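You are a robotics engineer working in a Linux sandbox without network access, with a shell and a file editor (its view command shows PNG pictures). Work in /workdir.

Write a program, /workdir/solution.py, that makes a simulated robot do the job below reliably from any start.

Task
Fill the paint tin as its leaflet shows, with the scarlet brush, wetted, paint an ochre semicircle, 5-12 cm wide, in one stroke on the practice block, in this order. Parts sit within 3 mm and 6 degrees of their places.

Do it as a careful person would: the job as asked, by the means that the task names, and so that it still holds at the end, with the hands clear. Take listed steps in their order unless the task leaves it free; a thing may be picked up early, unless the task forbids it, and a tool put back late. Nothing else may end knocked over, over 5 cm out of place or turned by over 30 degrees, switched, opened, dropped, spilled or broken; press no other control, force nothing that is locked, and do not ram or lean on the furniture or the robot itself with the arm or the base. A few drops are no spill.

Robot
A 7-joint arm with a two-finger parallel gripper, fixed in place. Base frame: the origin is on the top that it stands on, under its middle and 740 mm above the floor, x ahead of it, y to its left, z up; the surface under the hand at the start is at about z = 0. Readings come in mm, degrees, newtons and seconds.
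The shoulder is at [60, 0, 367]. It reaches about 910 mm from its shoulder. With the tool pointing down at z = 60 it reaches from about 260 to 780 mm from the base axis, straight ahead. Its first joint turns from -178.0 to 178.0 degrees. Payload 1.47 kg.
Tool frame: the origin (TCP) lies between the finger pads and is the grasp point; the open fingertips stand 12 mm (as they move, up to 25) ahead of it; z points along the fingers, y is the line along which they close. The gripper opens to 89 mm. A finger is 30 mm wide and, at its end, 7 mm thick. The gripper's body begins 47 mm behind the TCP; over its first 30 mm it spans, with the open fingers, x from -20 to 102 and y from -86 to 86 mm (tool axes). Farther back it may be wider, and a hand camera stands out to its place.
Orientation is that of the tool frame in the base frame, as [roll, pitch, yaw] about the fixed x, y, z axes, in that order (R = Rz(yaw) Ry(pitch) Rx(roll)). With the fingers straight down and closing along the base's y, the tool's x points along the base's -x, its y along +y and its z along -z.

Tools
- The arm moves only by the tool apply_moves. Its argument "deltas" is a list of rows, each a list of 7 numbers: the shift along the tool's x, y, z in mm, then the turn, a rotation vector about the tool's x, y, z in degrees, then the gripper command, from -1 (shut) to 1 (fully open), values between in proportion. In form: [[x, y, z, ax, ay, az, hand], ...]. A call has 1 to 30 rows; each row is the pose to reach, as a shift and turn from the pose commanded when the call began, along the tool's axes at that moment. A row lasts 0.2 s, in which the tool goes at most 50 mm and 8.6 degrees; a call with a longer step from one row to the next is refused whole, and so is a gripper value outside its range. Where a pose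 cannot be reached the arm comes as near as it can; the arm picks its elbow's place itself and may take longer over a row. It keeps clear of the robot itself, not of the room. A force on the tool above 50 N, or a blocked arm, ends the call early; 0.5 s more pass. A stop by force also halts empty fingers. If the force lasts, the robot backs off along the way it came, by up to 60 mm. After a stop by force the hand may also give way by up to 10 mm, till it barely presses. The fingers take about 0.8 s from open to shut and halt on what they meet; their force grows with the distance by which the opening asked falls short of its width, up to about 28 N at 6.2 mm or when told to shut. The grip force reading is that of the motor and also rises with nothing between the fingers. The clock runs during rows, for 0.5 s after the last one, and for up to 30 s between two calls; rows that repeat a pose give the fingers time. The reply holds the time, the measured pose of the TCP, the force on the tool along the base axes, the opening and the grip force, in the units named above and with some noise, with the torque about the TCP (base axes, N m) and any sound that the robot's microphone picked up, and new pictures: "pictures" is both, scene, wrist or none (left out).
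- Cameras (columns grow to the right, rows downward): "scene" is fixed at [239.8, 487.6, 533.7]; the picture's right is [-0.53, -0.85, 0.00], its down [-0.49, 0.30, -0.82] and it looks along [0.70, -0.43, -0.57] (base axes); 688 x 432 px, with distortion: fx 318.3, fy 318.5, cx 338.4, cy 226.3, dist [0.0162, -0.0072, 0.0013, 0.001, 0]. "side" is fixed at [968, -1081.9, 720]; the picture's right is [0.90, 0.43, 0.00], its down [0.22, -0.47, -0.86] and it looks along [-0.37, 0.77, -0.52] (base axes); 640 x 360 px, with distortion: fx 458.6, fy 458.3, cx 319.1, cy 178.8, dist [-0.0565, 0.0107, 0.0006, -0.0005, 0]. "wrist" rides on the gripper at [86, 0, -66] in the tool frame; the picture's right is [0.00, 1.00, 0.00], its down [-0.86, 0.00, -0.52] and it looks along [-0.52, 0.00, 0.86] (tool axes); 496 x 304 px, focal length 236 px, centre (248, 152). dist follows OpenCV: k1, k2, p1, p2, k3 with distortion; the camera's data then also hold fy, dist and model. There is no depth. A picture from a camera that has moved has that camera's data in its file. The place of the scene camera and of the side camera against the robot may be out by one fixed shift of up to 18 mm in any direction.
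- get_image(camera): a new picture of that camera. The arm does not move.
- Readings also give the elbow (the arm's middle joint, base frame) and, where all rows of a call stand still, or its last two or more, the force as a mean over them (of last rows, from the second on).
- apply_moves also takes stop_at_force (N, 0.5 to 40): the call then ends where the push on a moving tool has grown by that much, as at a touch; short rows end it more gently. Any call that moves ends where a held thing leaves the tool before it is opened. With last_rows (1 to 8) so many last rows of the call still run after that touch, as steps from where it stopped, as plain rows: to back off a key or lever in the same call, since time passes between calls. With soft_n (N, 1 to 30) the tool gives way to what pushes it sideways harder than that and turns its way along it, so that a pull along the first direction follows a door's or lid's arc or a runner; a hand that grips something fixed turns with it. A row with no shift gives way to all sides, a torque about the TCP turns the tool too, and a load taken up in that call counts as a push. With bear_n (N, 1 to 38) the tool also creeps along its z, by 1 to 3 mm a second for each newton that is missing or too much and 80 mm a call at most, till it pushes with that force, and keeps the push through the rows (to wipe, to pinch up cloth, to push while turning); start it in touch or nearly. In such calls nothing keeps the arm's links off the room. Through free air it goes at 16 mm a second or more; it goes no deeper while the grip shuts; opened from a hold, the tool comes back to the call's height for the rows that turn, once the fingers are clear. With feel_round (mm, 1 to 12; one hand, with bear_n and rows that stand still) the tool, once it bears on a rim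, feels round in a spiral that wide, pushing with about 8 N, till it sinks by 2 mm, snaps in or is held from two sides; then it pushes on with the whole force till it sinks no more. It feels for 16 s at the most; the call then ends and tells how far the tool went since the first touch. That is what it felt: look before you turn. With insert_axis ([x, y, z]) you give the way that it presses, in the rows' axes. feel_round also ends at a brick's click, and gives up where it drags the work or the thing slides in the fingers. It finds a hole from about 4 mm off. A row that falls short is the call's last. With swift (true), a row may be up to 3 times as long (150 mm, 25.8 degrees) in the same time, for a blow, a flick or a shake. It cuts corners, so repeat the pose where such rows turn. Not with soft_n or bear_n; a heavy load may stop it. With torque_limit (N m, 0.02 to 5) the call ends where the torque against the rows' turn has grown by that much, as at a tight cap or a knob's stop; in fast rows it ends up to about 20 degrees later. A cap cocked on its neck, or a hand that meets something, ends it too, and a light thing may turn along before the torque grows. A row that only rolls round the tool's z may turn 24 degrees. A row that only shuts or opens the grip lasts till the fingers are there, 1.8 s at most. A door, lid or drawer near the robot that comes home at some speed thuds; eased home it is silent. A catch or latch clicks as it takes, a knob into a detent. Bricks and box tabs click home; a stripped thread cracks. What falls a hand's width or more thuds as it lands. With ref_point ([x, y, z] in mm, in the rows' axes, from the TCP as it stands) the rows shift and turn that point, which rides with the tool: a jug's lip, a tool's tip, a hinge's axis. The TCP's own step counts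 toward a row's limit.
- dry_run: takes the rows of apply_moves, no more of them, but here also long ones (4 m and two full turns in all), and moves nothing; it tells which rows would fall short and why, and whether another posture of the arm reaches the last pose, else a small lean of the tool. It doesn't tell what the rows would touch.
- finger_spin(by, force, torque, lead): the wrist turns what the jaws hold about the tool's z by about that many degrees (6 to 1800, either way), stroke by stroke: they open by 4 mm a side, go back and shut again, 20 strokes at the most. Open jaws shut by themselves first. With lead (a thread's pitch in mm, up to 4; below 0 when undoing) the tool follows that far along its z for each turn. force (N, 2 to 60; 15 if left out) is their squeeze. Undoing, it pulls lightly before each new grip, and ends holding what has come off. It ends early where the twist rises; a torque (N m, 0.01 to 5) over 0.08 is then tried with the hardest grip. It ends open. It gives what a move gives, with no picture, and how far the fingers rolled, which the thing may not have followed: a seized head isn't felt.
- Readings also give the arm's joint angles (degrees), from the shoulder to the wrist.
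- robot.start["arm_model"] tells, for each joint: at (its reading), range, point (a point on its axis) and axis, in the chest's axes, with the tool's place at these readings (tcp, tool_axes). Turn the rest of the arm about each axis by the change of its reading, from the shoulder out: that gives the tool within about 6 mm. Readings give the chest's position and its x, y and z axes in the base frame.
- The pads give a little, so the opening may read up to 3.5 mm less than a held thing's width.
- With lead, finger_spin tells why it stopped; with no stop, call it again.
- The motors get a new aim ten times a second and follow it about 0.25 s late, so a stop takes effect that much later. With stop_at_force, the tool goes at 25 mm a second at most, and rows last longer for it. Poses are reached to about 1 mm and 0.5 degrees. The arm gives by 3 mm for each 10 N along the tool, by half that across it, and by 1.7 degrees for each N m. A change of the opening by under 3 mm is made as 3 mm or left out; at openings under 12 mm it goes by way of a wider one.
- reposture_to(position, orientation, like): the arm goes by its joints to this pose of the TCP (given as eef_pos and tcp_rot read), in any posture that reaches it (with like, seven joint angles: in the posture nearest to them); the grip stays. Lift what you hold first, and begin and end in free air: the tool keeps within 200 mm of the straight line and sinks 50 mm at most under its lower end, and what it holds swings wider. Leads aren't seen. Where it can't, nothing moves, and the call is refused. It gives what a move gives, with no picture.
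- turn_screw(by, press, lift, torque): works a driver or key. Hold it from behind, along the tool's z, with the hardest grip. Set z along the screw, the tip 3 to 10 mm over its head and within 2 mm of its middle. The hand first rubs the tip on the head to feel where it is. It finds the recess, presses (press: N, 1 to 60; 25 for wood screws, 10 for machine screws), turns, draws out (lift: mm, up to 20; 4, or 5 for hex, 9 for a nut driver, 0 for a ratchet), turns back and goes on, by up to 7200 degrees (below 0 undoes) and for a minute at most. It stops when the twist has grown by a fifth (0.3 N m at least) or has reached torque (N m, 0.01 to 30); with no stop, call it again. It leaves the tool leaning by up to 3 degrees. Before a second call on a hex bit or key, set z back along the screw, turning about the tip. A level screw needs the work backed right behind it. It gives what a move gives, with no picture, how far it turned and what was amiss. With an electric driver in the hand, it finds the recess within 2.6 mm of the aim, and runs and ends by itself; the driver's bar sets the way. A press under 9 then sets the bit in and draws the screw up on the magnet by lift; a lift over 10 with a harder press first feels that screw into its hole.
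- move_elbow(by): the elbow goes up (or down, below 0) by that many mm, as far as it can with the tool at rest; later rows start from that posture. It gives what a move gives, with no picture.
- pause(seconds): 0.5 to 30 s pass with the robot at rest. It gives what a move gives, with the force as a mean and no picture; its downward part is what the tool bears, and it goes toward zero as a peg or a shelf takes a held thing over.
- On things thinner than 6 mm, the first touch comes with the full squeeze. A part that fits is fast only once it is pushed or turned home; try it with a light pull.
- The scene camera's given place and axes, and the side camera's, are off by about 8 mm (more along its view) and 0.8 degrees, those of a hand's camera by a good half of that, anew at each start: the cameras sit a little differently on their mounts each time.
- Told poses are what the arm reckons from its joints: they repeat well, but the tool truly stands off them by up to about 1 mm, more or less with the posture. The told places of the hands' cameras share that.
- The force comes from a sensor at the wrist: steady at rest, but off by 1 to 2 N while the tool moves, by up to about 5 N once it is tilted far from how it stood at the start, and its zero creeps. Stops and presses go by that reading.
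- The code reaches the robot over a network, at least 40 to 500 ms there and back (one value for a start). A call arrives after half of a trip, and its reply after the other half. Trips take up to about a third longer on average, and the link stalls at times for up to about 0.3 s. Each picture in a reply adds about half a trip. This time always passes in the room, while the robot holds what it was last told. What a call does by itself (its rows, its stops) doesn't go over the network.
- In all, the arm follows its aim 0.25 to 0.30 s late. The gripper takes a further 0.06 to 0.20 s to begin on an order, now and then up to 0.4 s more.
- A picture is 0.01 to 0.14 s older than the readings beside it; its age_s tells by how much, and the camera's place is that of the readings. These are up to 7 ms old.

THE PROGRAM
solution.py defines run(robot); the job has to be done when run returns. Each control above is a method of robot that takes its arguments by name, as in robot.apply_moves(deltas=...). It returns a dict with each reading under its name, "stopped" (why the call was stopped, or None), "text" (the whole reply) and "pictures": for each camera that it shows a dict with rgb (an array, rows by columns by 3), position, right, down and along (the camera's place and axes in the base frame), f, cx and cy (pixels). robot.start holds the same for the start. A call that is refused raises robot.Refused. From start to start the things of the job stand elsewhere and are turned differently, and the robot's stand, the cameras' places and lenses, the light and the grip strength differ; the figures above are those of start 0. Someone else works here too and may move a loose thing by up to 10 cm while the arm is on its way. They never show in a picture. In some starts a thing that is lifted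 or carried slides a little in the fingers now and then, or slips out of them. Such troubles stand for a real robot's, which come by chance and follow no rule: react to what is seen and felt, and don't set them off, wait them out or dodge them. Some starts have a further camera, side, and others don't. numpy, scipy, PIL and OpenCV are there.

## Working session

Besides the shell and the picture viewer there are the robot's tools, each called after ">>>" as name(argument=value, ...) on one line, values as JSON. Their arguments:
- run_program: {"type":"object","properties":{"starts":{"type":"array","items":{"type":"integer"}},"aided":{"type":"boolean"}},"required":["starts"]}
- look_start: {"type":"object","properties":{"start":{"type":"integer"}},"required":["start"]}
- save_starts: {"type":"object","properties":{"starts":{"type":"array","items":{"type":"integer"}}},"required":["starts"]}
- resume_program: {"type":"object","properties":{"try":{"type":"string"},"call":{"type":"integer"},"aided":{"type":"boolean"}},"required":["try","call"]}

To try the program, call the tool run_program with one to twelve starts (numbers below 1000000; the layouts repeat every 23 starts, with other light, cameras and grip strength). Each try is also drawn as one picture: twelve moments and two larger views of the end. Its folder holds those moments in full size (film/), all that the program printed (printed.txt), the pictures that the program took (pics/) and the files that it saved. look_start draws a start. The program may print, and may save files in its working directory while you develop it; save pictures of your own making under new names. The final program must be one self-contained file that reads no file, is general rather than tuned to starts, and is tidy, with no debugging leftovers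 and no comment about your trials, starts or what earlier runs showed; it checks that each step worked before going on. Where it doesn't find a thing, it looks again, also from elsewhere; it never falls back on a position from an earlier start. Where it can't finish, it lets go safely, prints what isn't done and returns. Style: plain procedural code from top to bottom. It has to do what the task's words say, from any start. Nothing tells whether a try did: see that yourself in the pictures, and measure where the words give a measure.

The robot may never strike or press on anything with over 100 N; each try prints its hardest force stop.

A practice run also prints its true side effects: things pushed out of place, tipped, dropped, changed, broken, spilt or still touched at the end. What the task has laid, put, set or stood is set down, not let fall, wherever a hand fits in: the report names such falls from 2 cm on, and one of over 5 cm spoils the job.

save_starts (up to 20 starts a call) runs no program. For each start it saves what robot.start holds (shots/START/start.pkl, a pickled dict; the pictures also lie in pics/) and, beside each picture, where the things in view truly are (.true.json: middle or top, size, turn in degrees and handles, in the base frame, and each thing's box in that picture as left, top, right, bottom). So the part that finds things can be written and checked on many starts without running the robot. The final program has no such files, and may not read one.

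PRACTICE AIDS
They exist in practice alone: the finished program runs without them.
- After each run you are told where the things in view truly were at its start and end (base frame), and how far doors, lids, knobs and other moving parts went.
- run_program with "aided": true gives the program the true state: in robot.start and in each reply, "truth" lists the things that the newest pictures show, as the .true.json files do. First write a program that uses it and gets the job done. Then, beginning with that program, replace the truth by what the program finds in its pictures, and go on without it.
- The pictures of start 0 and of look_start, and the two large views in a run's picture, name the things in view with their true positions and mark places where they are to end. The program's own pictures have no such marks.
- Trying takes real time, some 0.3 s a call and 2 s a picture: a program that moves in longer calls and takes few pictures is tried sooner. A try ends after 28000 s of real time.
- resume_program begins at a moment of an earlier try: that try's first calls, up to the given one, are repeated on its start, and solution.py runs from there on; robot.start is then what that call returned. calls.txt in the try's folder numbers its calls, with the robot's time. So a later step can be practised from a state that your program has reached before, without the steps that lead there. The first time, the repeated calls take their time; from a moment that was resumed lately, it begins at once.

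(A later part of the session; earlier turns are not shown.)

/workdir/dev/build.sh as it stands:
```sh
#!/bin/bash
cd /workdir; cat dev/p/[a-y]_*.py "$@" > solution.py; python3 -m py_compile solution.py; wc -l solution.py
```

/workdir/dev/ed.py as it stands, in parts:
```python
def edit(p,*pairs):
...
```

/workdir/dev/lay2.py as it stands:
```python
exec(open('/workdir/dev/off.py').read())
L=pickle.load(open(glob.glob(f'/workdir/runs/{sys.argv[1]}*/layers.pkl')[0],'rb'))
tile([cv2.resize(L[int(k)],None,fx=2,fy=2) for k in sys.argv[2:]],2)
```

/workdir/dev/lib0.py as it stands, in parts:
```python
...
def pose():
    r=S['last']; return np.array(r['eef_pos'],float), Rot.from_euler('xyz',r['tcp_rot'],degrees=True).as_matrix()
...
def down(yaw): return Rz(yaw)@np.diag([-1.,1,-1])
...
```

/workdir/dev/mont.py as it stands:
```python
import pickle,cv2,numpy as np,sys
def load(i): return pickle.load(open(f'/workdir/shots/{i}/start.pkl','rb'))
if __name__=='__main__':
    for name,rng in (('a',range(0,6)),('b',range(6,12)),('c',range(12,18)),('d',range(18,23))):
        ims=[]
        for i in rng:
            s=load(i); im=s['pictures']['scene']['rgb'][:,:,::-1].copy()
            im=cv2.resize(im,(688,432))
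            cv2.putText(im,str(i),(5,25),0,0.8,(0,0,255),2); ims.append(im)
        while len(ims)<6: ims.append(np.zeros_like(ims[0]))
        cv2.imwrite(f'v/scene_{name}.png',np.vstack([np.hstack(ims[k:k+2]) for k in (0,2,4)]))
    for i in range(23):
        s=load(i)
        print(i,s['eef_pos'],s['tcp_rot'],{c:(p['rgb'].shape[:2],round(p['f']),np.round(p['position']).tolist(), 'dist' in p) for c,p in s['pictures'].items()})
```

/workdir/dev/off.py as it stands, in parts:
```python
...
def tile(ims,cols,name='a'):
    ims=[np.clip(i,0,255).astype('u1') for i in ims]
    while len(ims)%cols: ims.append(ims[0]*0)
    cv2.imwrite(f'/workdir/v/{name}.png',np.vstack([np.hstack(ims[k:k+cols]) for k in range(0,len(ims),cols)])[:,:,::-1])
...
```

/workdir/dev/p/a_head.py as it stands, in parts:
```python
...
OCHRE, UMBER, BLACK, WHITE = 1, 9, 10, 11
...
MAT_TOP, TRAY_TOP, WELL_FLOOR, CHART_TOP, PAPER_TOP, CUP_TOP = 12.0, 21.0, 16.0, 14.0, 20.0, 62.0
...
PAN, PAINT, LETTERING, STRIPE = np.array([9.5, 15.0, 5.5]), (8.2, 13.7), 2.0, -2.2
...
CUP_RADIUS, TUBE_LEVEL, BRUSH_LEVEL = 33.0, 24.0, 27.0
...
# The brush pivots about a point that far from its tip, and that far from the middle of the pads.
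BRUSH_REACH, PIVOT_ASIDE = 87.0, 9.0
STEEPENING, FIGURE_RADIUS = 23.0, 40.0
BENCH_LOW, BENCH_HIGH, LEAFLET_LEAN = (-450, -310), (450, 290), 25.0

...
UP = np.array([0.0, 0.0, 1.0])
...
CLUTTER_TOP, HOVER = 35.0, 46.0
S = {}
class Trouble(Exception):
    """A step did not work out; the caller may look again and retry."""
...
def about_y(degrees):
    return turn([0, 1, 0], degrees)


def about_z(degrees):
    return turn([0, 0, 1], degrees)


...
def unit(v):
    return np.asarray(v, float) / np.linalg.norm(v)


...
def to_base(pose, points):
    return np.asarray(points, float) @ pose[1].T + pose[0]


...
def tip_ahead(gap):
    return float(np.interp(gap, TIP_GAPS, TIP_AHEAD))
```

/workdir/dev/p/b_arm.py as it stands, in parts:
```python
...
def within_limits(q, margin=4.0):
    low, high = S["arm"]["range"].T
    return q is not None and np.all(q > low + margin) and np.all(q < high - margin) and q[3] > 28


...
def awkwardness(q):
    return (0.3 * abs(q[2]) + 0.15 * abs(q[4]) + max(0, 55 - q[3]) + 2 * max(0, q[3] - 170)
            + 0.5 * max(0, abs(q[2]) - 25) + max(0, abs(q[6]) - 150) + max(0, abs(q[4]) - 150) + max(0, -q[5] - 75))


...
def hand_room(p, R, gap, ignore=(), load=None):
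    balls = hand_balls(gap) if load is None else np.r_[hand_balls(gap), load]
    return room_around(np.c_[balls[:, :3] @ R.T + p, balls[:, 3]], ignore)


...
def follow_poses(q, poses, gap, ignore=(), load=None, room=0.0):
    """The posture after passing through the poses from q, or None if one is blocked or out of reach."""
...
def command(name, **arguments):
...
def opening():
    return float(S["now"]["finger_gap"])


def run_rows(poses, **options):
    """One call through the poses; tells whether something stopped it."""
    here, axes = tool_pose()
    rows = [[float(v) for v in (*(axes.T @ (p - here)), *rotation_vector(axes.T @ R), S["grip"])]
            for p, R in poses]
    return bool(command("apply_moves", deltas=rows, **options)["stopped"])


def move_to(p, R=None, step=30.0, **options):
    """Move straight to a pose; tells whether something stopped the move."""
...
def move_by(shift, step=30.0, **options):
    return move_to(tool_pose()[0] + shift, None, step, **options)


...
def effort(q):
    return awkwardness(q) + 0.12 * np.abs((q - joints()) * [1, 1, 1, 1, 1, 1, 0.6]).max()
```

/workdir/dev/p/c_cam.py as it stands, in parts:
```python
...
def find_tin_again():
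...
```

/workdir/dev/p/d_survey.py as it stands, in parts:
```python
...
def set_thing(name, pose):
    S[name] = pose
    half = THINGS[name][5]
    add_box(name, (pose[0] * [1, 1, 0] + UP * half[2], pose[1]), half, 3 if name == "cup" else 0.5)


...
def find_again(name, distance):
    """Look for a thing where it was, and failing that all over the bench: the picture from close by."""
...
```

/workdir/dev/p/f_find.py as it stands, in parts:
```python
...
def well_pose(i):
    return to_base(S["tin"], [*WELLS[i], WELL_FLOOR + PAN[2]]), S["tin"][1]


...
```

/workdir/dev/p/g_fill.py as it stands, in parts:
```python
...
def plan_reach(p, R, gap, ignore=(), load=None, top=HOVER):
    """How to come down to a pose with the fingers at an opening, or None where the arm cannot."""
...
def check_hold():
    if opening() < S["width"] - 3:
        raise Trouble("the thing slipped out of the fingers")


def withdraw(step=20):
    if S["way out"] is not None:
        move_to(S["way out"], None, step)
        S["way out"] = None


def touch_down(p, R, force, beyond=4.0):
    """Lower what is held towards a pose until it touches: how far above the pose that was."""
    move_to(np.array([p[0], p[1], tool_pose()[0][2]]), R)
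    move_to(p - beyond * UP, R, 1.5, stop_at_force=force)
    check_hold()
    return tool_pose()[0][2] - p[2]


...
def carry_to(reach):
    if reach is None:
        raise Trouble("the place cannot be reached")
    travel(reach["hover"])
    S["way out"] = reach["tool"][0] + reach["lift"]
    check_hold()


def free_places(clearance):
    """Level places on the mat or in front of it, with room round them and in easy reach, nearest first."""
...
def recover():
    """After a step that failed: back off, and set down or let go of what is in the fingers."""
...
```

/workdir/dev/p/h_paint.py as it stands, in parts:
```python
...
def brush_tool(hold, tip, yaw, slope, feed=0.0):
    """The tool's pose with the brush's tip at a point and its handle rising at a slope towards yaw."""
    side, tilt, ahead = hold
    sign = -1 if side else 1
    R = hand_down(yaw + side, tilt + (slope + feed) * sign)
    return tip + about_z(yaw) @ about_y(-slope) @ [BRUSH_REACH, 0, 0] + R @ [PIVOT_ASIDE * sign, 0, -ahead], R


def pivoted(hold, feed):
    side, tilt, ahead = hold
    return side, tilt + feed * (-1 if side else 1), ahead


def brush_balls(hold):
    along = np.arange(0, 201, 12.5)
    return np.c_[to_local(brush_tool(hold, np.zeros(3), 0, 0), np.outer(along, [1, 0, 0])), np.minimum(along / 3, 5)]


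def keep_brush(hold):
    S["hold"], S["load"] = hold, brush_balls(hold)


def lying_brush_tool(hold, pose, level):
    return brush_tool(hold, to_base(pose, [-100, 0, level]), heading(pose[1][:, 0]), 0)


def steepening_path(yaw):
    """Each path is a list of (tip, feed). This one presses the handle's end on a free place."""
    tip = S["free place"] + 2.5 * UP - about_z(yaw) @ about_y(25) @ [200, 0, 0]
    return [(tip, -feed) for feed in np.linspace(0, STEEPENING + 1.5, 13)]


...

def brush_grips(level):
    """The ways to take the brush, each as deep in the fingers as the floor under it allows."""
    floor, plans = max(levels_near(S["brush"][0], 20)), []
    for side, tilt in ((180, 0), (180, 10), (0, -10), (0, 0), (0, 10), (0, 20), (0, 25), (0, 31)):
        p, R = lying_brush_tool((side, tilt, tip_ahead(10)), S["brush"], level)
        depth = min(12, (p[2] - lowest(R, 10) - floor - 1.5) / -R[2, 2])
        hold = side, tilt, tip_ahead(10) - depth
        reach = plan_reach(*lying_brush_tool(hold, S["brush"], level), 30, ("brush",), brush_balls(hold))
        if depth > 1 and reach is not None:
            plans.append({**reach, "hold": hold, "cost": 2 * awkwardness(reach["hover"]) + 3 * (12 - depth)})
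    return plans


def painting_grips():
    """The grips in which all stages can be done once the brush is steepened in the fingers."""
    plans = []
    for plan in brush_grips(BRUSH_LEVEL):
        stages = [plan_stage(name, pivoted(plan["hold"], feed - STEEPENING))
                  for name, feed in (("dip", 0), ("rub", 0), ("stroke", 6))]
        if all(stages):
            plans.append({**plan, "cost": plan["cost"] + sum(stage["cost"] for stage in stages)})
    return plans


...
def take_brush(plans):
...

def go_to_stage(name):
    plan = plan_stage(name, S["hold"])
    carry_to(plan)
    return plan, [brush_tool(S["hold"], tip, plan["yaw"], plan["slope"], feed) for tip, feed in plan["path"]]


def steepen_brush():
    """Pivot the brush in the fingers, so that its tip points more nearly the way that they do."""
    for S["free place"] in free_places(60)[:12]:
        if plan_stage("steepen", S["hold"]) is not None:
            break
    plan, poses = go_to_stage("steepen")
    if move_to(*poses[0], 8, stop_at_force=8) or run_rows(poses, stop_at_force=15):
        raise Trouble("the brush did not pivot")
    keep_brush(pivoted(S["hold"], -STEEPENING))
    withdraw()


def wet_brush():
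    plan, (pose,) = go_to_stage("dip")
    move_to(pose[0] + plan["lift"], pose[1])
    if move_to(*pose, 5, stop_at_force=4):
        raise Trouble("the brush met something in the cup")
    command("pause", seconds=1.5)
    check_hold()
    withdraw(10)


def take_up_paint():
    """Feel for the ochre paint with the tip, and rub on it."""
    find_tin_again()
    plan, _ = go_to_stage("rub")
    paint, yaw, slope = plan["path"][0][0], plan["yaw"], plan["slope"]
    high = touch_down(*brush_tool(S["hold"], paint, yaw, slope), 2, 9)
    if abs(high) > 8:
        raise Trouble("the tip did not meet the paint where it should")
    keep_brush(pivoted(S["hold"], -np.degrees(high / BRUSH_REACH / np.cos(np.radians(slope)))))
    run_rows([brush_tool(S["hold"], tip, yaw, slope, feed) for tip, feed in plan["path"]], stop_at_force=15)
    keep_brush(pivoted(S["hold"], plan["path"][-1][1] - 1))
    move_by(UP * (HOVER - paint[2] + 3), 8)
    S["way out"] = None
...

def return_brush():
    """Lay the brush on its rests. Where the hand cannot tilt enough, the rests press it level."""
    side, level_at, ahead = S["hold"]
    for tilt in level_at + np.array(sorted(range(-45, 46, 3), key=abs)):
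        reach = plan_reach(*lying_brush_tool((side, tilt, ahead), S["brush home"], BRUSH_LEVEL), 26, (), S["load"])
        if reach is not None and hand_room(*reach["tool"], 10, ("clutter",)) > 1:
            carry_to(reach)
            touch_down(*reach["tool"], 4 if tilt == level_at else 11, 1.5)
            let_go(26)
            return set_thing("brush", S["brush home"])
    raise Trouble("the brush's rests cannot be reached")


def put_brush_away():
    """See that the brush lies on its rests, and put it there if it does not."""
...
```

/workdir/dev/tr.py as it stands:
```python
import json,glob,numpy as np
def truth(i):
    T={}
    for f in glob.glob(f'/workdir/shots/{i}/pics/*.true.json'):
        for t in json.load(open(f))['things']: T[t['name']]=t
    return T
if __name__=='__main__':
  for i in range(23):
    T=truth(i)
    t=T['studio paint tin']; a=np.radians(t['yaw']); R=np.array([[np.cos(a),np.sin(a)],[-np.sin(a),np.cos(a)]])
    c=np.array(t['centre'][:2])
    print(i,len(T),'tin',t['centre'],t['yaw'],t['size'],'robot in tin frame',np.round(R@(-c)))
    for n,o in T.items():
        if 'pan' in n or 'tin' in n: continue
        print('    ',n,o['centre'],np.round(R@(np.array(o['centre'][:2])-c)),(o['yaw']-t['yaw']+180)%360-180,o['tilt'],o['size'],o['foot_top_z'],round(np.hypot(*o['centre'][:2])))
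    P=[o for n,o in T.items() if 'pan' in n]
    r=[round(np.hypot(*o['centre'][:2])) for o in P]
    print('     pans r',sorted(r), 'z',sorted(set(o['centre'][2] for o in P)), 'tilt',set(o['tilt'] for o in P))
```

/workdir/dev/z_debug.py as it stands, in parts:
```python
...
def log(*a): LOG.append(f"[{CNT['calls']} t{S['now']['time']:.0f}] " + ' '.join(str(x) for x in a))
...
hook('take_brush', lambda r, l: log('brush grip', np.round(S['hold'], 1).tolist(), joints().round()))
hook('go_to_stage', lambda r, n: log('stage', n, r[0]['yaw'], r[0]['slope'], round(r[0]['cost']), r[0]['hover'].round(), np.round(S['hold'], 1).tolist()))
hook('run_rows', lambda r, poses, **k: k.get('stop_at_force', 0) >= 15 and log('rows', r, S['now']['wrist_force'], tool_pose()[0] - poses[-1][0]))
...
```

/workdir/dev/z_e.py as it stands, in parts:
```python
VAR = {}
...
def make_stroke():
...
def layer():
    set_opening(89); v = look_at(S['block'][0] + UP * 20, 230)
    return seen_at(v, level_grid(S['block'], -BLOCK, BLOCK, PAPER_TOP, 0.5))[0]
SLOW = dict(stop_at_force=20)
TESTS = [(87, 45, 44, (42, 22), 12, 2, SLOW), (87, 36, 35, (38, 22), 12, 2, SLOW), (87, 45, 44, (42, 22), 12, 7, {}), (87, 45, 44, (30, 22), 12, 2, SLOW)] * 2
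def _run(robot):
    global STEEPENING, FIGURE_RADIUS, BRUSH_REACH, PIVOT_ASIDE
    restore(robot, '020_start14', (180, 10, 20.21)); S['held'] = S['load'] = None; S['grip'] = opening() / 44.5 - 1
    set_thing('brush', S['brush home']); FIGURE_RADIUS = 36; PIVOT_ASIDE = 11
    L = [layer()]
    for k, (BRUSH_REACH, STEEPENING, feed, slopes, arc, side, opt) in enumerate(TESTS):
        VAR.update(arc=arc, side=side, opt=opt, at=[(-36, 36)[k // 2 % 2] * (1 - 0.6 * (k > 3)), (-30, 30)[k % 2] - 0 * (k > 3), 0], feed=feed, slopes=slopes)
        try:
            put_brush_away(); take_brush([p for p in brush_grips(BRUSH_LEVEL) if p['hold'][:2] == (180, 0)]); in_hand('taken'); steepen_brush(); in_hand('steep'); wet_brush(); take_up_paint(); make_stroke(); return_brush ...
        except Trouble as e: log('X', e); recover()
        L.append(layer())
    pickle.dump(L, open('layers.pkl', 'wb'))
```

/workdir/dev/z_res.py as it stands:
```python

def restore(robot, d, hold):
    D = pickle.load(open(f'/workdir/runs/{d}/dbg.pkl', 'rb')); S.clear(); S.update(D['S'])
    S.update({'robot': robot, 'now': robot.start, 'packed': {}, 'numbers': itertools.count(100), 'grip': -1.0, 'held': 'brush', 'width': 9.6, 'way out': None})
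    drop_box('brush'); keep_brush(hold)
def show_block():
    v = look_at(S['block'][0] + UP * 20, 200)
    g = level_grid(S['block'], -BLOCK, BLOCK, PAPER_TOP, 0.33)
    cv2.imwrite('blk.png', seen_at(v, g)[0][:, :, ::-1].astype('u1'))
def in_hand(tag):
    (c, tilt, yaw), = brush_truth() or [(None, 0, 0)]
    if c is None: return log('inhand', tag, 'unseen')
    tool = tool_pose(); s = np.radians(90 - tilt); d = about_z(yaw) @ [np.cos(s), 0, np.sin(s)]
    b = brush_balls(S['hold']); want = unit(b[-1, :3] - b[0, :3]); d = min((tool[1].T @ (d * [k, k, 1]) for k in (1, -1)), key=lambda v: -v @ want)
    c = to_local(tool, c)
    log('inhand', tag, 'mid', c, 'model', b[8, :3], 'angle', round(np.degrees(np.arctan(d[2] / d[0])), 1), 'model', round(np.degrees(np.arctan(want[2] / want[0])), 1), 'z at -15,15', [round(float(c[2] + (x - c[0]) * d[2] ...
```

View /workdir/v/a.png

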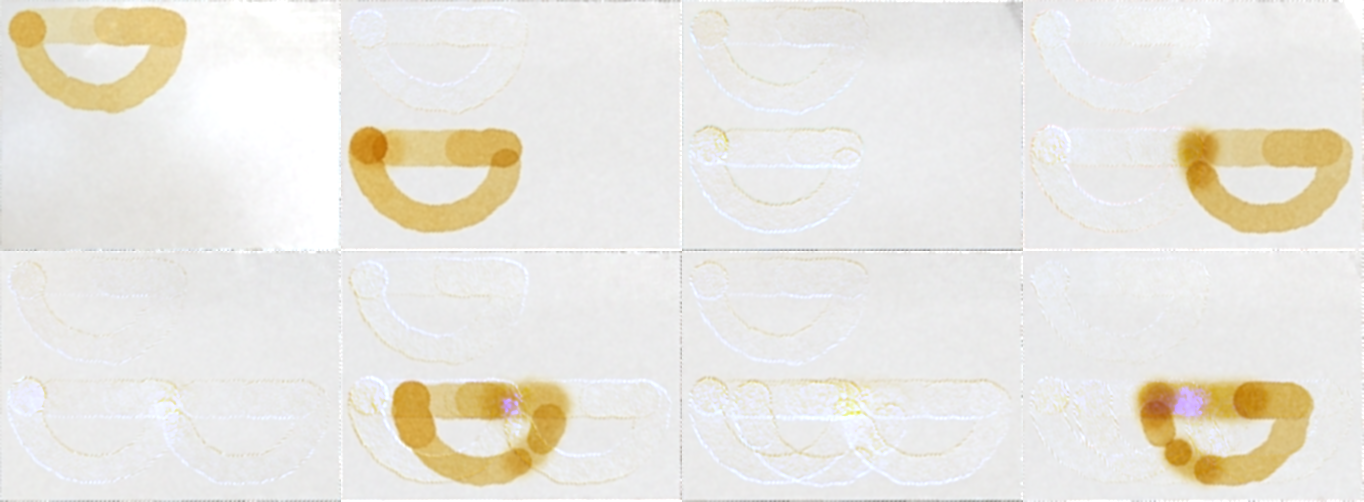

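```bash
cd /workdir
ls runs/*/blk*.png runs/*/layers.pkl; grep -E "stage stroke|took 9" runs/020_start14/log.txt runs/022*/log.txt runs/018*/log.txt | cut -c1-150 | head -20; python3 - <<'E'
exec(open('/workdir/dev/off.py').read())
ims=[cv2.resize(cv2.imread(f)[:,:,::-1],(510,375)) for f in sorted(glob.glob('/workdir/runs/020*/blk.png')+glob.glob('/workdir/runs/018*/blk.png'))]
L=pickle.load(open(glob.glob('/workdir/runs/026*/layers.pkl')[0],'rb'))
ims+= [cv2.resize(L[k],(510,375)) for k in (2,4)]
tile(ims,2)
E
```

```text
runs/015_start9/blk.png
runs/018_start9/blk.png
runs/020_start14/blk.png
runs/022_start12/blk.png
runs/023_start14/layers.pkl
runs/025_start14/layers.pkl
runs/026_start14/layers.pkl
runs/020_start14/log.txt:[475 t862] took 9.7 22.1
runs/020_start14/log.txt:[498 t918] stage stroke 260 40 4 [ 59.   1.  -0. 156. -11.  45. -12.] [180.0, 17.0, 13.2]
runs/022_start12/log.txt:[9 t188] took 9.6 27.2
runs/022_start12/log.txt:[33 t239] stage stroke 320 40 8 [-24.  50.  -7. 105.  13. -18.  -1.] [0.0, 3.8, 13.2]
runs/022_start12/log.txt:[51 t285] took 9.6 26.7
runs/022_start12/log.txt:[74 t336] stage stroke 320 40 10 [-26.  57.  -9.  90.   7. -10.   5.] [0.0, 3.7, 13.2]
runs/022_start12/log.txt:[92 t377] took 9.6 26.8
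runs/022_start12/log.txt:[115 t429] stage stroke 320 40 11 [-30.  66.  -7.  71.  -3.  -0.  13.] [0.0, 3.9, 13.2]
runs/018_start9/log.txt:[12 t213] took 9.6 27.7
runs/018_start9/log.txt:[30 t258] stage stroke 260 40 24 [ 52.   1.  -0. 160. -21.  54. -11.] (180, np.float64(3.198371026944973), 14.21)
```

View /workdir/v/a.png

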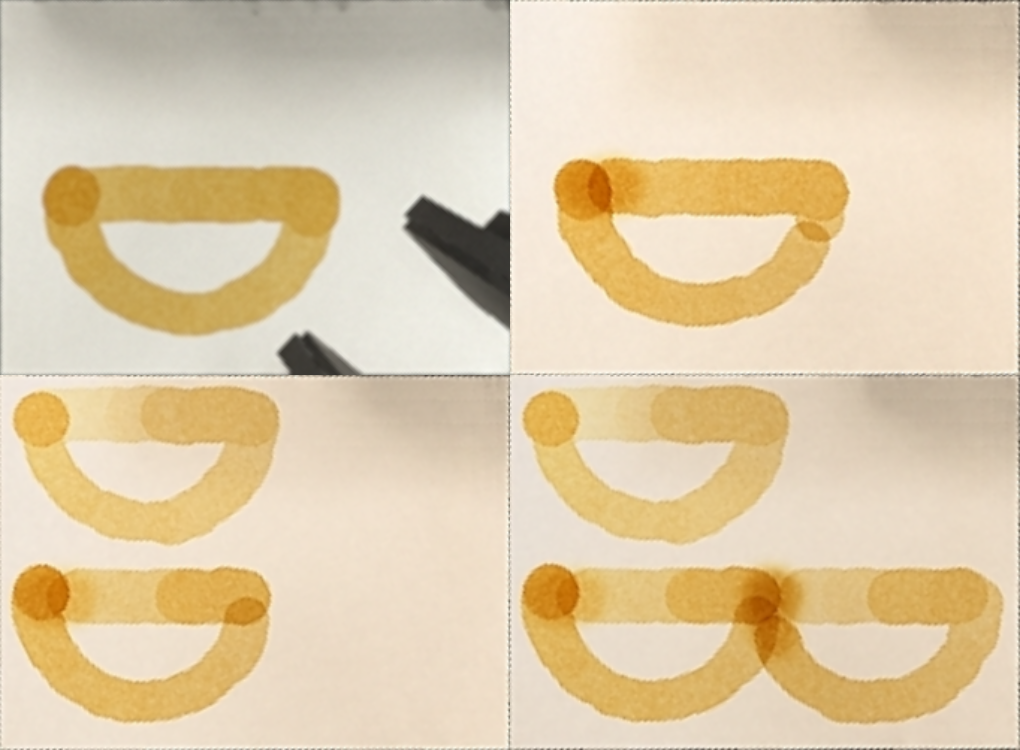

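```bash
cd /workdir
python3 - <<'E'
s=open('dev/z_e.py').read()
a=s.index("SLOW = ")
s=s[:a]+'''SLOW = dict(stop_at_force=20)
def wet_brush():
    plan, (pose,) = go_to_stage("dip")
    move_to(pose[0] + plan["lift"], pose[1])
    move_to(pose[0] - UP * VAR['deeper'], pose[1], 5, stop_at_force=4)
    command("pause", seconds=VAR['soak']); withdraw(10); log('wet')
def take_up_paint():
    find_tin_again()
    plan, _ = go_to_stage("rub")
    paint, yaw, slope = plan["path"][0][0], plan["yaw"], plan["slope"]
    high = touch_down(*brush_tool(S["hold"], paint, yaw, slope), 2, 9)
    keep_brush(pivoted(S["hold"], -np.degrees(high / BRUSH_REACH / np.cos(np.radians(slope)))))
    n = VAR['rub']
    path = [(to_base(well_pose(OCHRE), [0, 5 * np.sin(k * np.pi / 4), PAN[2]]), 2 + 4.8 * k / (n - 1)) for k in range(n)]
    for k in range(0, n, 25): run_rows([brush_tool(S["hold"], tip, yaw, slope, feed) for tip, feed in path[k:k + 25]], stop_at_force=15)
    keep_brush(pivoted(S["hold"], 5.8))
    move_by(UP * (HOVER - paint[2] + 3), 8); S["way out"] = None
TESTS = [(1.5, 0, 9, (-38, -31)), (6, 10, 25, (-41, 31)), (1.5, 0, 75, (44, 31))]
def _run(robot):
    global STEEPENING, FIGURE_RADIUS, BRUSH_REACH, PIVOT_ASIDE
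    restore(robot, '020_start14', (180, 10, 20.21)); S['held'] = S['load'] = None; S['grip'] = opening() / 44.5 - 1
    set_thing('brush', S['brush home']); FIGURE_RADIUS = 33; PIVOT_ASIDE = 11; STEEPENING = 45
    L = [layer()]
    for soak, deeper, rub, at in TESTS:
        VAR.update(arc=12, side=2, opt=SLOW, at=[*at, 0], feed=44, slopes=(40, 22), soak=soak, deeper=deeper, rub=rub)
        try:
            put_brush_away(); take_brush([p for p in brush_grips(BRUSH_LEVEL) if p['hold'][:2] == (180, 0)]); steepen_brush(); wet_brush(); take_up_paint(); make_stroke(); return_brush()
        except Trouble as e: log('X', e); recover()
        L.append(layer())
    pickle.dump(L, open('layers.pkl', 'wb'))
'''
open('dev/z_e.py','w').write(s)
E
dev/build.sh dev/z_debug.py dev/z_res.py dev/z_e.py
```

```text
2108 solution.py
```

>>> resume_program(try="020_start14", call=466)

```text
start 14: the program ran to its end; ended at 1116 s after 132 calls; force stops 0; side effects: none; picture: runs/027_start14/film.png
truly, at the start (base frame, mm): studio paint tin middle [230.0, 410.0, 17.0], turned -90.0 degrees; lemon yellow whole pan middle [259.0, 586.0, 18.0], turned -14.0 degrees; yellow ochre whole pan middle [174.0, 787.0, 18.0], turned 66.0 degrees; orange whole pan middle [482.0, 433.0, 10.0], turned 6.0 degrees; cadmium red whole pan middle [355.0, 697.0, 18.0], turned 29.0 degrees; rose whole pan middle [132.0, 606.0, 10.0], turned -7.0 degrees; violet whole pan middle [177.0, 678.0, 18.0], turned 28.0 degrees; cobalt blue whole pan middle [262.0, 777.0, 18.0], turned -131.0 degrees; turquoise whole pan middle [251.0, 672.0, 18.0], turned 18.0 degrees; sap green whole pan middle [90.0, 343.0, 6.0], turned 45.0 degrees; burnt umber whole pan middle [192.0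, 585.0, 18.0], turned 73.0 degrees; lamp black whole pan middle [99.0, 727.0, 6.0], turned 50.0 degrees; chinese white whole pan middle [312.0, 530.0, 18.0], turned 42.0 degrees; travel brush tube middle [381.0, 610.0, 24.0], turned -90.0 degrees; scarlet brush middle [320.0, 135.0, 27.0], turned 90.0 degrees; practice block middle [220.0, 205.0, 16.0], turned -90.0 degrees
truly, at the end (base frame, mm): studio paint tin middle [229.0, 410.0, 17.0], turned -90.0 degrees; lemon yellow whole pan middle [264.0, 469.0, 22.0], turned -90.0 degrees; yellow ochre whole pan middle [264.0, 446.0, 22.0], turned 90.0 degrees; orange whole pan middle [265.0, 421.0, 22.0], turned 91.0 degrees; cadmium red whole pan middle [265.0, 397.0, 22.0], turned 90.0 degrees; rose whole pan middle [265.0, 374.0, 22.0], turned -90.0 degrees; violet whole pan middle [265.0, 350.0, 22.0], turned -90.0 degrees; cobalt blue whole pan middle [219.0, 470.0, 22.0], turned -90.0 degrees; turquoise whole pan middle [219.0, 446.0, 22.0], turned 90.0 degrees; sap green whole pan middle [219.0, 421.0, 22.0], turned 90.0 degrees; burnt umber whole pan middle [219.0, 398.0, 22.0], turned -90.0 degrees; lamp black whole pan middle [218.0, 373.0, 22.0], turned 90.0 degrees; chinese white whole pan middle [218.0, 351.0, 22.0], turned -90.0 degrees; travel brush tube middle [183.0, 410.0, 21.0], turned -90.0 degrees; scarlet brush middle [319.0, 135.0, 27.0], turned 90.0 degrees; practice block middle [220.0, 205.0, 16.0], turned -90.0 degrees
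real 345 cpu 12 calls 126 looks 13
```

```bash
cd /workdir && cat runs/027*/printed.txt | tail; grep -E "stroke|wet|TROUBLE|X |rows" runs/027*/log.txt | cut -c1-90; sed -i 's/sys.argv\[2:\]\],2)/sys.argv[2:]],min(2,len(sys.argv)-2))/' dev/lay2.py; python3 dev/lay2.py 027 3
```

```text
real 345 cpu 12 calls 126 looks 13
[17 t864] rows False [0.1, 0.6, 1.1] [-0.   0.3  0.5]
[24 t877] wet
[30 t890] rows False [0.5, 1.0, 1.5] [-0.5  0.1  0.3]
[31 t891] stroke {'arc': 12, 'side': 2, 'opt': {'stop_at_force': 20}, 'at': [-38, -31, 0],
[35 t905] rows False [0.4, 0.5, 0.7] [0.  0.2 0.3]
[57 t949] rows False [0.0, 0.9, 1.3] [ 0.7  0.  -0.2]
[64 t968] wet
[70 t984] rows False [0.6, 0.6, 1.6] [-0.5 -0.3  0.7]
[71 t985] stroke {'arc': 12, 'side': 2, 'opt': {'stop_at_force': 20}, 'at': [-41, 31, 0], 
[75 t998] rows False [0.6, 1.0, 0.4] [ 0.5 -0.  -0. ]
[97 t1042] rows False [0.1, 0.6, 1.3] [ 0.1 -0.3 -0.4]
[104 t1057] wet
[110 t1072] rows False [1.0, 0.7, 0.7] [ 0.4 -0.6  0.8]
[111 t1078] rows False [1.0, 0.8, 0.7] [-0.2 -0.1  0.3]
[112 t1084] rows False [1.0, 0.9, 1.2] [-0.3  0.3 -0.2]
[113 t1085] stroke {'arc': 12, 'side': 2, 'opt': {'stop_at_force': 20}, 'at': [44, 31, 0],
[117 t1098] rows False [0.6, 1.0, 0.4] [0.3 0.3 0.1]
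```

View /workdir/v/a.png

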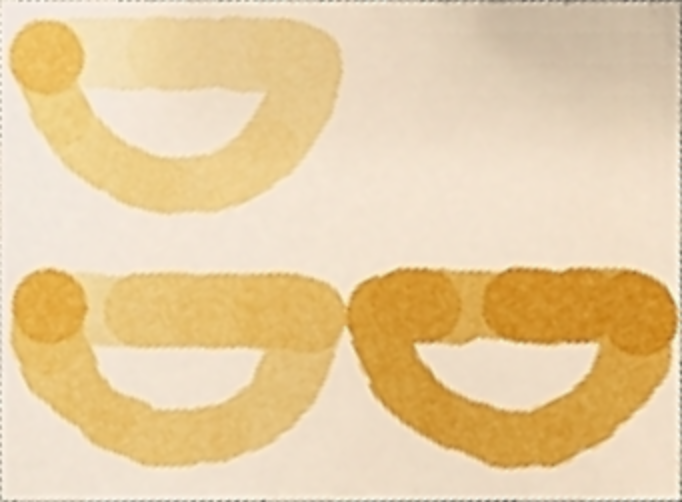

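```bash
cd /workdir
cat dev/t17.py; cat dev/ed.py; cp dev/p/h_paint.py dev/h_paint_old.txt
python3 - <<'E'
exec(open('/workdir/dev/ed.py').read())
edit('a_head.py',('''BRUSH_REACH, PIVOT_ASIDE = 87.0, 9.0
STEEPENING, FIGURE_RADIUS = 23.0, 40.0
''','''BRUSH_REACH, PIVOT_ASIDE = 87.0, 11.0
RUB_FEED, STROKE_FEED, LAST_SLOPE, FIGURE_RADIUS = 6.0, 44.0, 22.0, 36.0
'''))
edit('h_paint.py',
(('def steepening_path','def brush_grips'),'''def steepening_feed(hold):
    """The feed that brings the brush as near the fingers' direction as it can be pressed; the camera limits this."""
    side, tilt, _ = hold
    return tilt - 45 if side else -tilt - 27


def steepening_path(hold, yaw, slope):
    """Each path is a list of (tip, slope, feed). This one presses the handle's end on a free place."""
    tip = S["free place"] + 2.5 * UP - about_z(yaw) @ about_y(-slope) @ [200, 0, 0]
    return [(tip, slope, feed) for feed in np.linspace(0, steepening_feed(hold) - 1.5, 16)]


def dipping_path(hold, yaw, slope):
    return [(S["cup"][0] - about_z(yaw) @ [11, 0, 0] + UP * 30, slope, 0)]


def rubbing_path(hold, yaw, slope):
    return [(to_base(well_pose(OCHRE), [0, 5 * np.sin(k * np.pi / 4), PAN[2]]), slope, feed)
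            for k, feed in enumerate(np.linspace(2, RUB_FEED + 1, 73))]


def stroke_path(hold, yaw, slope):
    """The semicircle, a little away from the arm if that is near: drawn over the arc, pushed back along the side."""
    centre, R = S["block"]
    R = R @ about_z(180 * (R[:, 0] @ S["tin"][1][:, 0] < 0))
    outward = ((centre - S["shoulder"]) * [1, 1, 0]) @ R
    shift = np.clip(unit(outward) * np.clip(380 - np.linalg.norm(outward), 0, 36), -22, 22)
    angles = np.linspace(0, np.pi, 13)
    figure = np.r_[np.c_[-np.cos(angles), np.sin(angles), 0 * angles], [[0, 0, 0], [-1, 0, 0]]] - [0, 0.5, 0]
    figure *= FIGURE_RADIUS * np.array([np.copysign(1, about_z(yaw)[:, 0] @ R[:, 0]), 1, 1])
    run = np.r_[0, np.cumsum(np.linalg.norm(np.diff(figure, axis=0), axis=1))]
    return [(tip, slope + (LAST_SLOPE - slope) * part, 3 + (STROKE_FEED - 3) * part)
            for tip, part in zip(to_base((centre + UP * PAPER_TOP, R), shift + figure), run / run[-1])]


# For each stage: its path, the slopes that suit it, and the height from which the brush comes down.
STAGES = {"steepen": (steepening_path, (-25, -21), HOVER), "dip": (dipping_path, (50, 45, 55), CUP_TOP + 20),
          "rub": (rubbing_path, (40, 35), HOVER), "stroke": (stroke_path, (40, 35, 30), HOVER)}


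def plan_stage(name, hold):
    """The direction and slope of the brush in which the arm best does a stage, or None."""
    path_for, slopes, top = STAGES[name]
    load, plans = brush_balls(hold), []
    for slope, yaw in itertools.product(slopes, range(0, 360, 20)):
        path = path_for(hold, yaw, slope)
        poses = [brush_tool(hold, tip, yaw, *rest) for tip, *rest in path]
        checked = poses[::len(poses) // 8 + 1] + poses[-1:]
        raised = load[to_base(poses[0], load[:, :3])[:, 2] > top + 20]
        room = min(hand_room(*pose, 10, ("clutter",), raised) for pose in checked)
        reach = plan_reach(*poses[0], 10, (), load, top) if room > 3 else None
        end = reach and follow_poses(reach["hover"], checked, 10, ("clutter",), room=1)
        if within_limits(end, 8) and within_limits(reach["hover"], 8):
            cost = awkwardness(reach["hover"]) + awkwardness(end) + 3 * abs(slopes[0] - slope) + 2 * max(0, 20 - room)
            plans.append({**reach, "yaw": yaw, "slope": slope, "poses": poses, "cost": cost})
    return min(plans, key=lambda plan: plan["cost"] + 0.5 * effort(plan["hover"]), default=None)


'''),
('((180, 0), (180, 10), (0, -10), (0, 0), (0, 10), (0, 20), (0, 25), (0, 31))','itertools.product((180, 0), (0, 10, 20, 25, 31))'),
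('''        p, R = lying_brush_tool((side, tilt, tip_ahead(10)), S["brush"], level)
''','''        tilt *= -1 if side else 1
        p, R = lying_brush_tool((side, tilt, tip_ahead(10)), S["brush"], level)
'''),
('''        stages = [plan_stage(name, pivoted(plan["hold"], feed - STEEPENING))
                  for name, feed in (("dip", 0), ("rub", 0), ("stroke", 6))]
''','''        stages = [plan_stage(name, pivoted(plan["hold"], steepening_feed(plan["hold"]) + feed))
                  for name, feed in (("dip", 0), ("rub", 0), ("stroke", RUB_FEED))]
'''))
E
```

```text
__name__='x'; exec(open('dev/t14.py').read())
for i in map(int,sys.argv[1:]):
    setup(i); t=time.time()
    for p in list(S['pans']): forget_pan(p)
    S['seated']=set(range(12)); set_tin(S['tin']); drop_box('tube'); note_rests('brush'); S['brush home']=S['brush']; out=[]
    try:
        plan=min(painting_grips(),key=lambda p:p["cost"]); out.append(f"hold {np.round(plan['hold']).tolist()} j4 {plan['hover'][3]:.0f}"); set_opening(30); travel(plan['hover']); drop_box('brush'); set_opening(10); S['width']=0; keep_brush(plan['hold'])
        steepen_brush(); out.append(f"steep {to_local(S['tin'],S['free place']).round()}")
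        for n in list(STAGES)[1:]:
            p,poses=go_to_stage(n); out.append(f"{n} y{wrap(p['yaw']-heading(S['tin'][1][:,0])):.0f} s{p['slope']} c{p['cost']:.0f} ")
            keep_brush(pivoted(S['hold'],{'dip':0,'rub':6,"stroke":22}[n]))
        move_by(UP*25); return_brush(); out.append(f"ret {np.degrees(np.arccos(-tool_pose()[1][2,2])):.0f} of {S['hold'][1]}")
    except Trouble as e: out.append(str(e))
    print(i,round(time.time()-t),' | '.join(out))
def edit(p,*pairs):
    p='/workdir/dev/'+(p if p.startswith('z_') else 'p/'+p); s=open(p).read()
    for a,b in pairs:
        if isinstance(a,tuple):
            i=s.index(a[0]); j=s.index(a[1],i+1); s=s[:i]+b+s[j:]
        else:
            assert a in s,(p,a); s=s.replace(a,b)
    open(p,'w').write(s)
```

```bash
cd /workdir && python3 - <<'E'
exec(open('/workdir/dev/ed.py').read())
edit('h_paint.py',
(('def go_to_stage','def return_brush'),'''def go_to_stage(name):
    plan = plan_stage(name, S["hold"])
    carry_to(plan)
    return plan


def steepen_brush():
    """Pivot the brush in the fingers, so that its tip points more nearly the way that they do."""
    for S["free place"] in free_places(60)[:24:2]:
        if plan_stage("steepen", S["hold"]) is not None:
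            break
    poses = go_to_stage("steepen")["poses"]
    if move_to(*poses[0], 8, stop_at_force=8) or run_rows(poses, stop_at_force=15):
        raise Trouble("the brush did not pivot")
    keep_brush(pivoted(S["hold"], steepening_feed(S["hold"])))
    withdraw()


def wet_brush():
    plan = go_to_stage("dip")
    p, R = plan["tool"]
    move_to(p + plan["lift"], R)
    if move_to(p, R, 5, stop_at_force=4):
        raise Trouble("the brush met something in the cup")
    command("pause", seconds=1.5)
    check_hold()
    withdraw(10)


def lift_brush(feed, level):
    keep_brush(pivoted(S["hold"], feed))
    move_by(UP * (HOVER - level + 3), 8)
    S["way out"] = None


def take_up_paint():
    """Feel for the ochre paint with the tip, and rub on it."""
    find_tin_again()
    plan = go_to_stage("rub")
    yaw, slope = plan["yaw"], plan["slope"]
    path = rubbing_path(S["hold"], yaw, slope)
    high = touch_down(*brush_tool(S["hold"], path[0][0], yaw, slope), 2, 9)
    if abs(high) > 8:
        raise Trouble("the tip did not meet the paint where it should")
    keep_brush(pivoted(S["hold"], -np.degrees(high / BRUSH_REACH / np.cos(np.radians(slope)))))
    for first in range(0, len(path), 25):
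        run_rows([brush_tool(S["hold"], tip, yaw, *rest) for tip, *rest in path[first:first + 25]], stop_at_force=15)
    lift_brush(RUB_FEED, WELL_FLOOR + 2 * PAN[2])


def make_stroke():
    """The whole figure in one slow call, from above the paper to above it again."""
    find_again("block", 230)
    poses = go_to_stage("stroke")["poses"]
    move_to(poses[0][0] + 11 * UP, poses[0][1], 10)
    stopped = run_rows(poses + [(poses[-1][0] + 8 * UP, poses[-1][1])], stop_at_force=20)
    lift_brush(STROKE_FEED - 1, PAPER_TOP)
    if stopped:
        raise Trouble("the stroke was cut short")


'''))
edit('z_debug.py',("r[0]['yaw'], r[0]['slope'], round(r[0]['cost']), r[0]['hover'].round()","r['yaw'], r['slope'], round(r['cost']), r['hover'].round()"))
s=open('dev/t17.py').read().replace("p,poses=go_to_stage(n)","p=go_to_stage(n)").replace("keep_brush(pivoted(S['hold'],{'dip':0,'rub':6,\"stroke\":22}[n]))","n=='stroke' and run_rows(p['poses']); keep_brush(pivoted(S['hold'],{'dip':0,'rub':6,'stroke':43}[n]))")
open('dev/t17.py','w').write(s)
E
(python3 dev/t17.py 0 1 2 7 12 17 18 22 3 4 5 > /tmp/a.txt 2>&1 &) ; timeout 570 python3 dev/t17.py 6 8 9 10 11 13 14 15 16 19 20 21 > /tmp/b.txt 2>&1; cat /tmp/a.txt /tmp/b.txt
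```

```text
0 17 hold [180.0, -20.0, 13.0] j4 66 | steep [ 100. -145.    0.] | dip y-15 s50 c2  | rub y-15 s40 c1  | stroke y-95 s40 c7  | ret 10 of -4
1 13 hold [180.0, -20.0, 13.0] j4 54 | steep [ 100. -145.    0.] | dip y-80 s50 c2  | rub y-20 s40 c1  | stroke y-80 s40 c8  | ret 16 of -4
2 13 hold [180.0, -20.0, 13.0] j4 54 | steep [ 100. -145.    0.] | dip y-80 s50 c2  | rub y-20 s40 c1  | stroke y-80 s40 c8  | ret 16 of -4
7 13 hold [180.0, -20.0, 13.0] j4 54 | steep [ 100. -145.    0.] | dip y-80 s50 c2  | rub y-20 s40 c1  | stroke y-80 s40 c8  | ret 16 of -4
12 14 hold [180.0, -20.0, 13.0] j4 56 | steep [ 100. -145.    0.] | dip y105 s50 c2  | rub y65 s40 c2  | stroke y-75 s40 c9  | ret 16 of -4
17 13 hold [180.0, -20.0, 13.0] j4 56 | steep [ 100. -145.    0.] | dip y105 s50 c2  | rub y65 s40 c2  | stroke y-75 s40 c9  | ret 16 of -4
18 11 hold [0.0, 31.0, 13.0] j4 62 | the place cannot be reached
22 13 hold [180.0, -20.0, 13.0] j4 54 | steep [ 100. -145.    0.] | dip y-80 s50 c2  | rub y-20 s40 c1  | stroke y-80 s40 c8  | ret 16 of -4
3 19 hold [180.0, 0.0, 13.0] j4 167 | steep [ -40. -145.    0.] | dip y90 s50 c2  | rub y110 s40 c1  | stroke y50 s40 c22  | ret 4 of -4
4 21 hold [180.0, 0.0, 13.0] j4 165 | steep [  20. -145.    0.] | dip y91 s50 c3  | rub y111 s40 c1  | stroke y11 s40 c15  | ret 4 of -4
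5 22 hold [180.0, 0.0, 13.0] j4 167 | steep [ -40. -145.    0.] | dip y90 s50 c2  | rub y110 s40 c1  | stroke y50 s40 c22  | ret 4 of -4
6 19 hold [180.0, 0.0, 13.0] j4 162 | steep [320. 175.  12.] | dip y-66 s50 c1  | rub y-26 s40 c1  | stroke y34 s40 c23  | ret 4 of -4
8 22 hold [180.0, 0.0, 13.0] j4 165 | steep [280. 175.  12.] | dip y-84 s50 c1  | rub y-24 s40 c1  | stroke y56 s40 c30  | ret 4 of -4
9 20 hold [180.0, 0.0, 13.0] j4 170 | steep [ -60. -145.    0.] | dip y-10 s50 c3  | rub y-30 s40 c0  | stroke y50 s35 c41  | ret 4 of -4
10 25 hold [180.0, 0.0, 13.0] j4 166 | steep [  60. -145.    0.] | dip y96 s50 c3  | rub y116 s40 c1  | stroke y-84 s40 c10  | ret 4 of -4
11 22 hold [180.0, 0.0, 13.0] j4 166 | steep [280. 175.  12.] | dip y-85 s50 c1  | rub y-25 s40 c1  | stroke y55 s40 c25  | ret 4 of -4
13 19 hold [180.0, 0.0, 13.0] j4 167 | steep [ -40. -145.    0.] | dip y90 s50 c2  | rub y110 s40 c1  | stroke y50 s40 c22  | ret 4 of -4
14 21 hold [180.0, 0.0, 13.0] j4 164 | steep [280. 175.  12.] | dip y90 s50 c3  | rub y110 s40 c1  | stroke y10 s40 c15  | ret 4 of -4
15 21 hold [180.0, 0.0, 13.0] j4 165 | steep [280. 175.  12.] | dip y89 s50 c2  | rub y109 s40 c1  | stroke y29 s40 c22  | ret 4 of -4
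16 21 hold [180.0, 0.0, 13.0] j4 170 | steep [ -60. -145.    0.] | dip y-10 s50 c3  | rub y-30 s40 c0  | stroke y50 s35 c41  | ret 4 of -4
19 20 hold [180.0, 0.0, 13.0] j4 169 | steep [ -20. -145.    0.] | dip y92 s50 c2  | rub y112 s40 c1  | stroke y52 s40 c22  | ret 4 of -4
20 19 hold [180.0, 0.0, 13.0] j4 164 | steep [280. 175.  12.] | dip y95 s50 c2  | rub y95 s40 c1  | stroke y35 s40 c19  | ret 4 of -4
21 19 hold [180.0, 0.0, 13.0] j4 170 | steep [ -60. -145.    0.] | dip y-10 s50 c3  | rub y-30 s40 c0  | stroke y50 s35 c41  | ret 4 of -4
```

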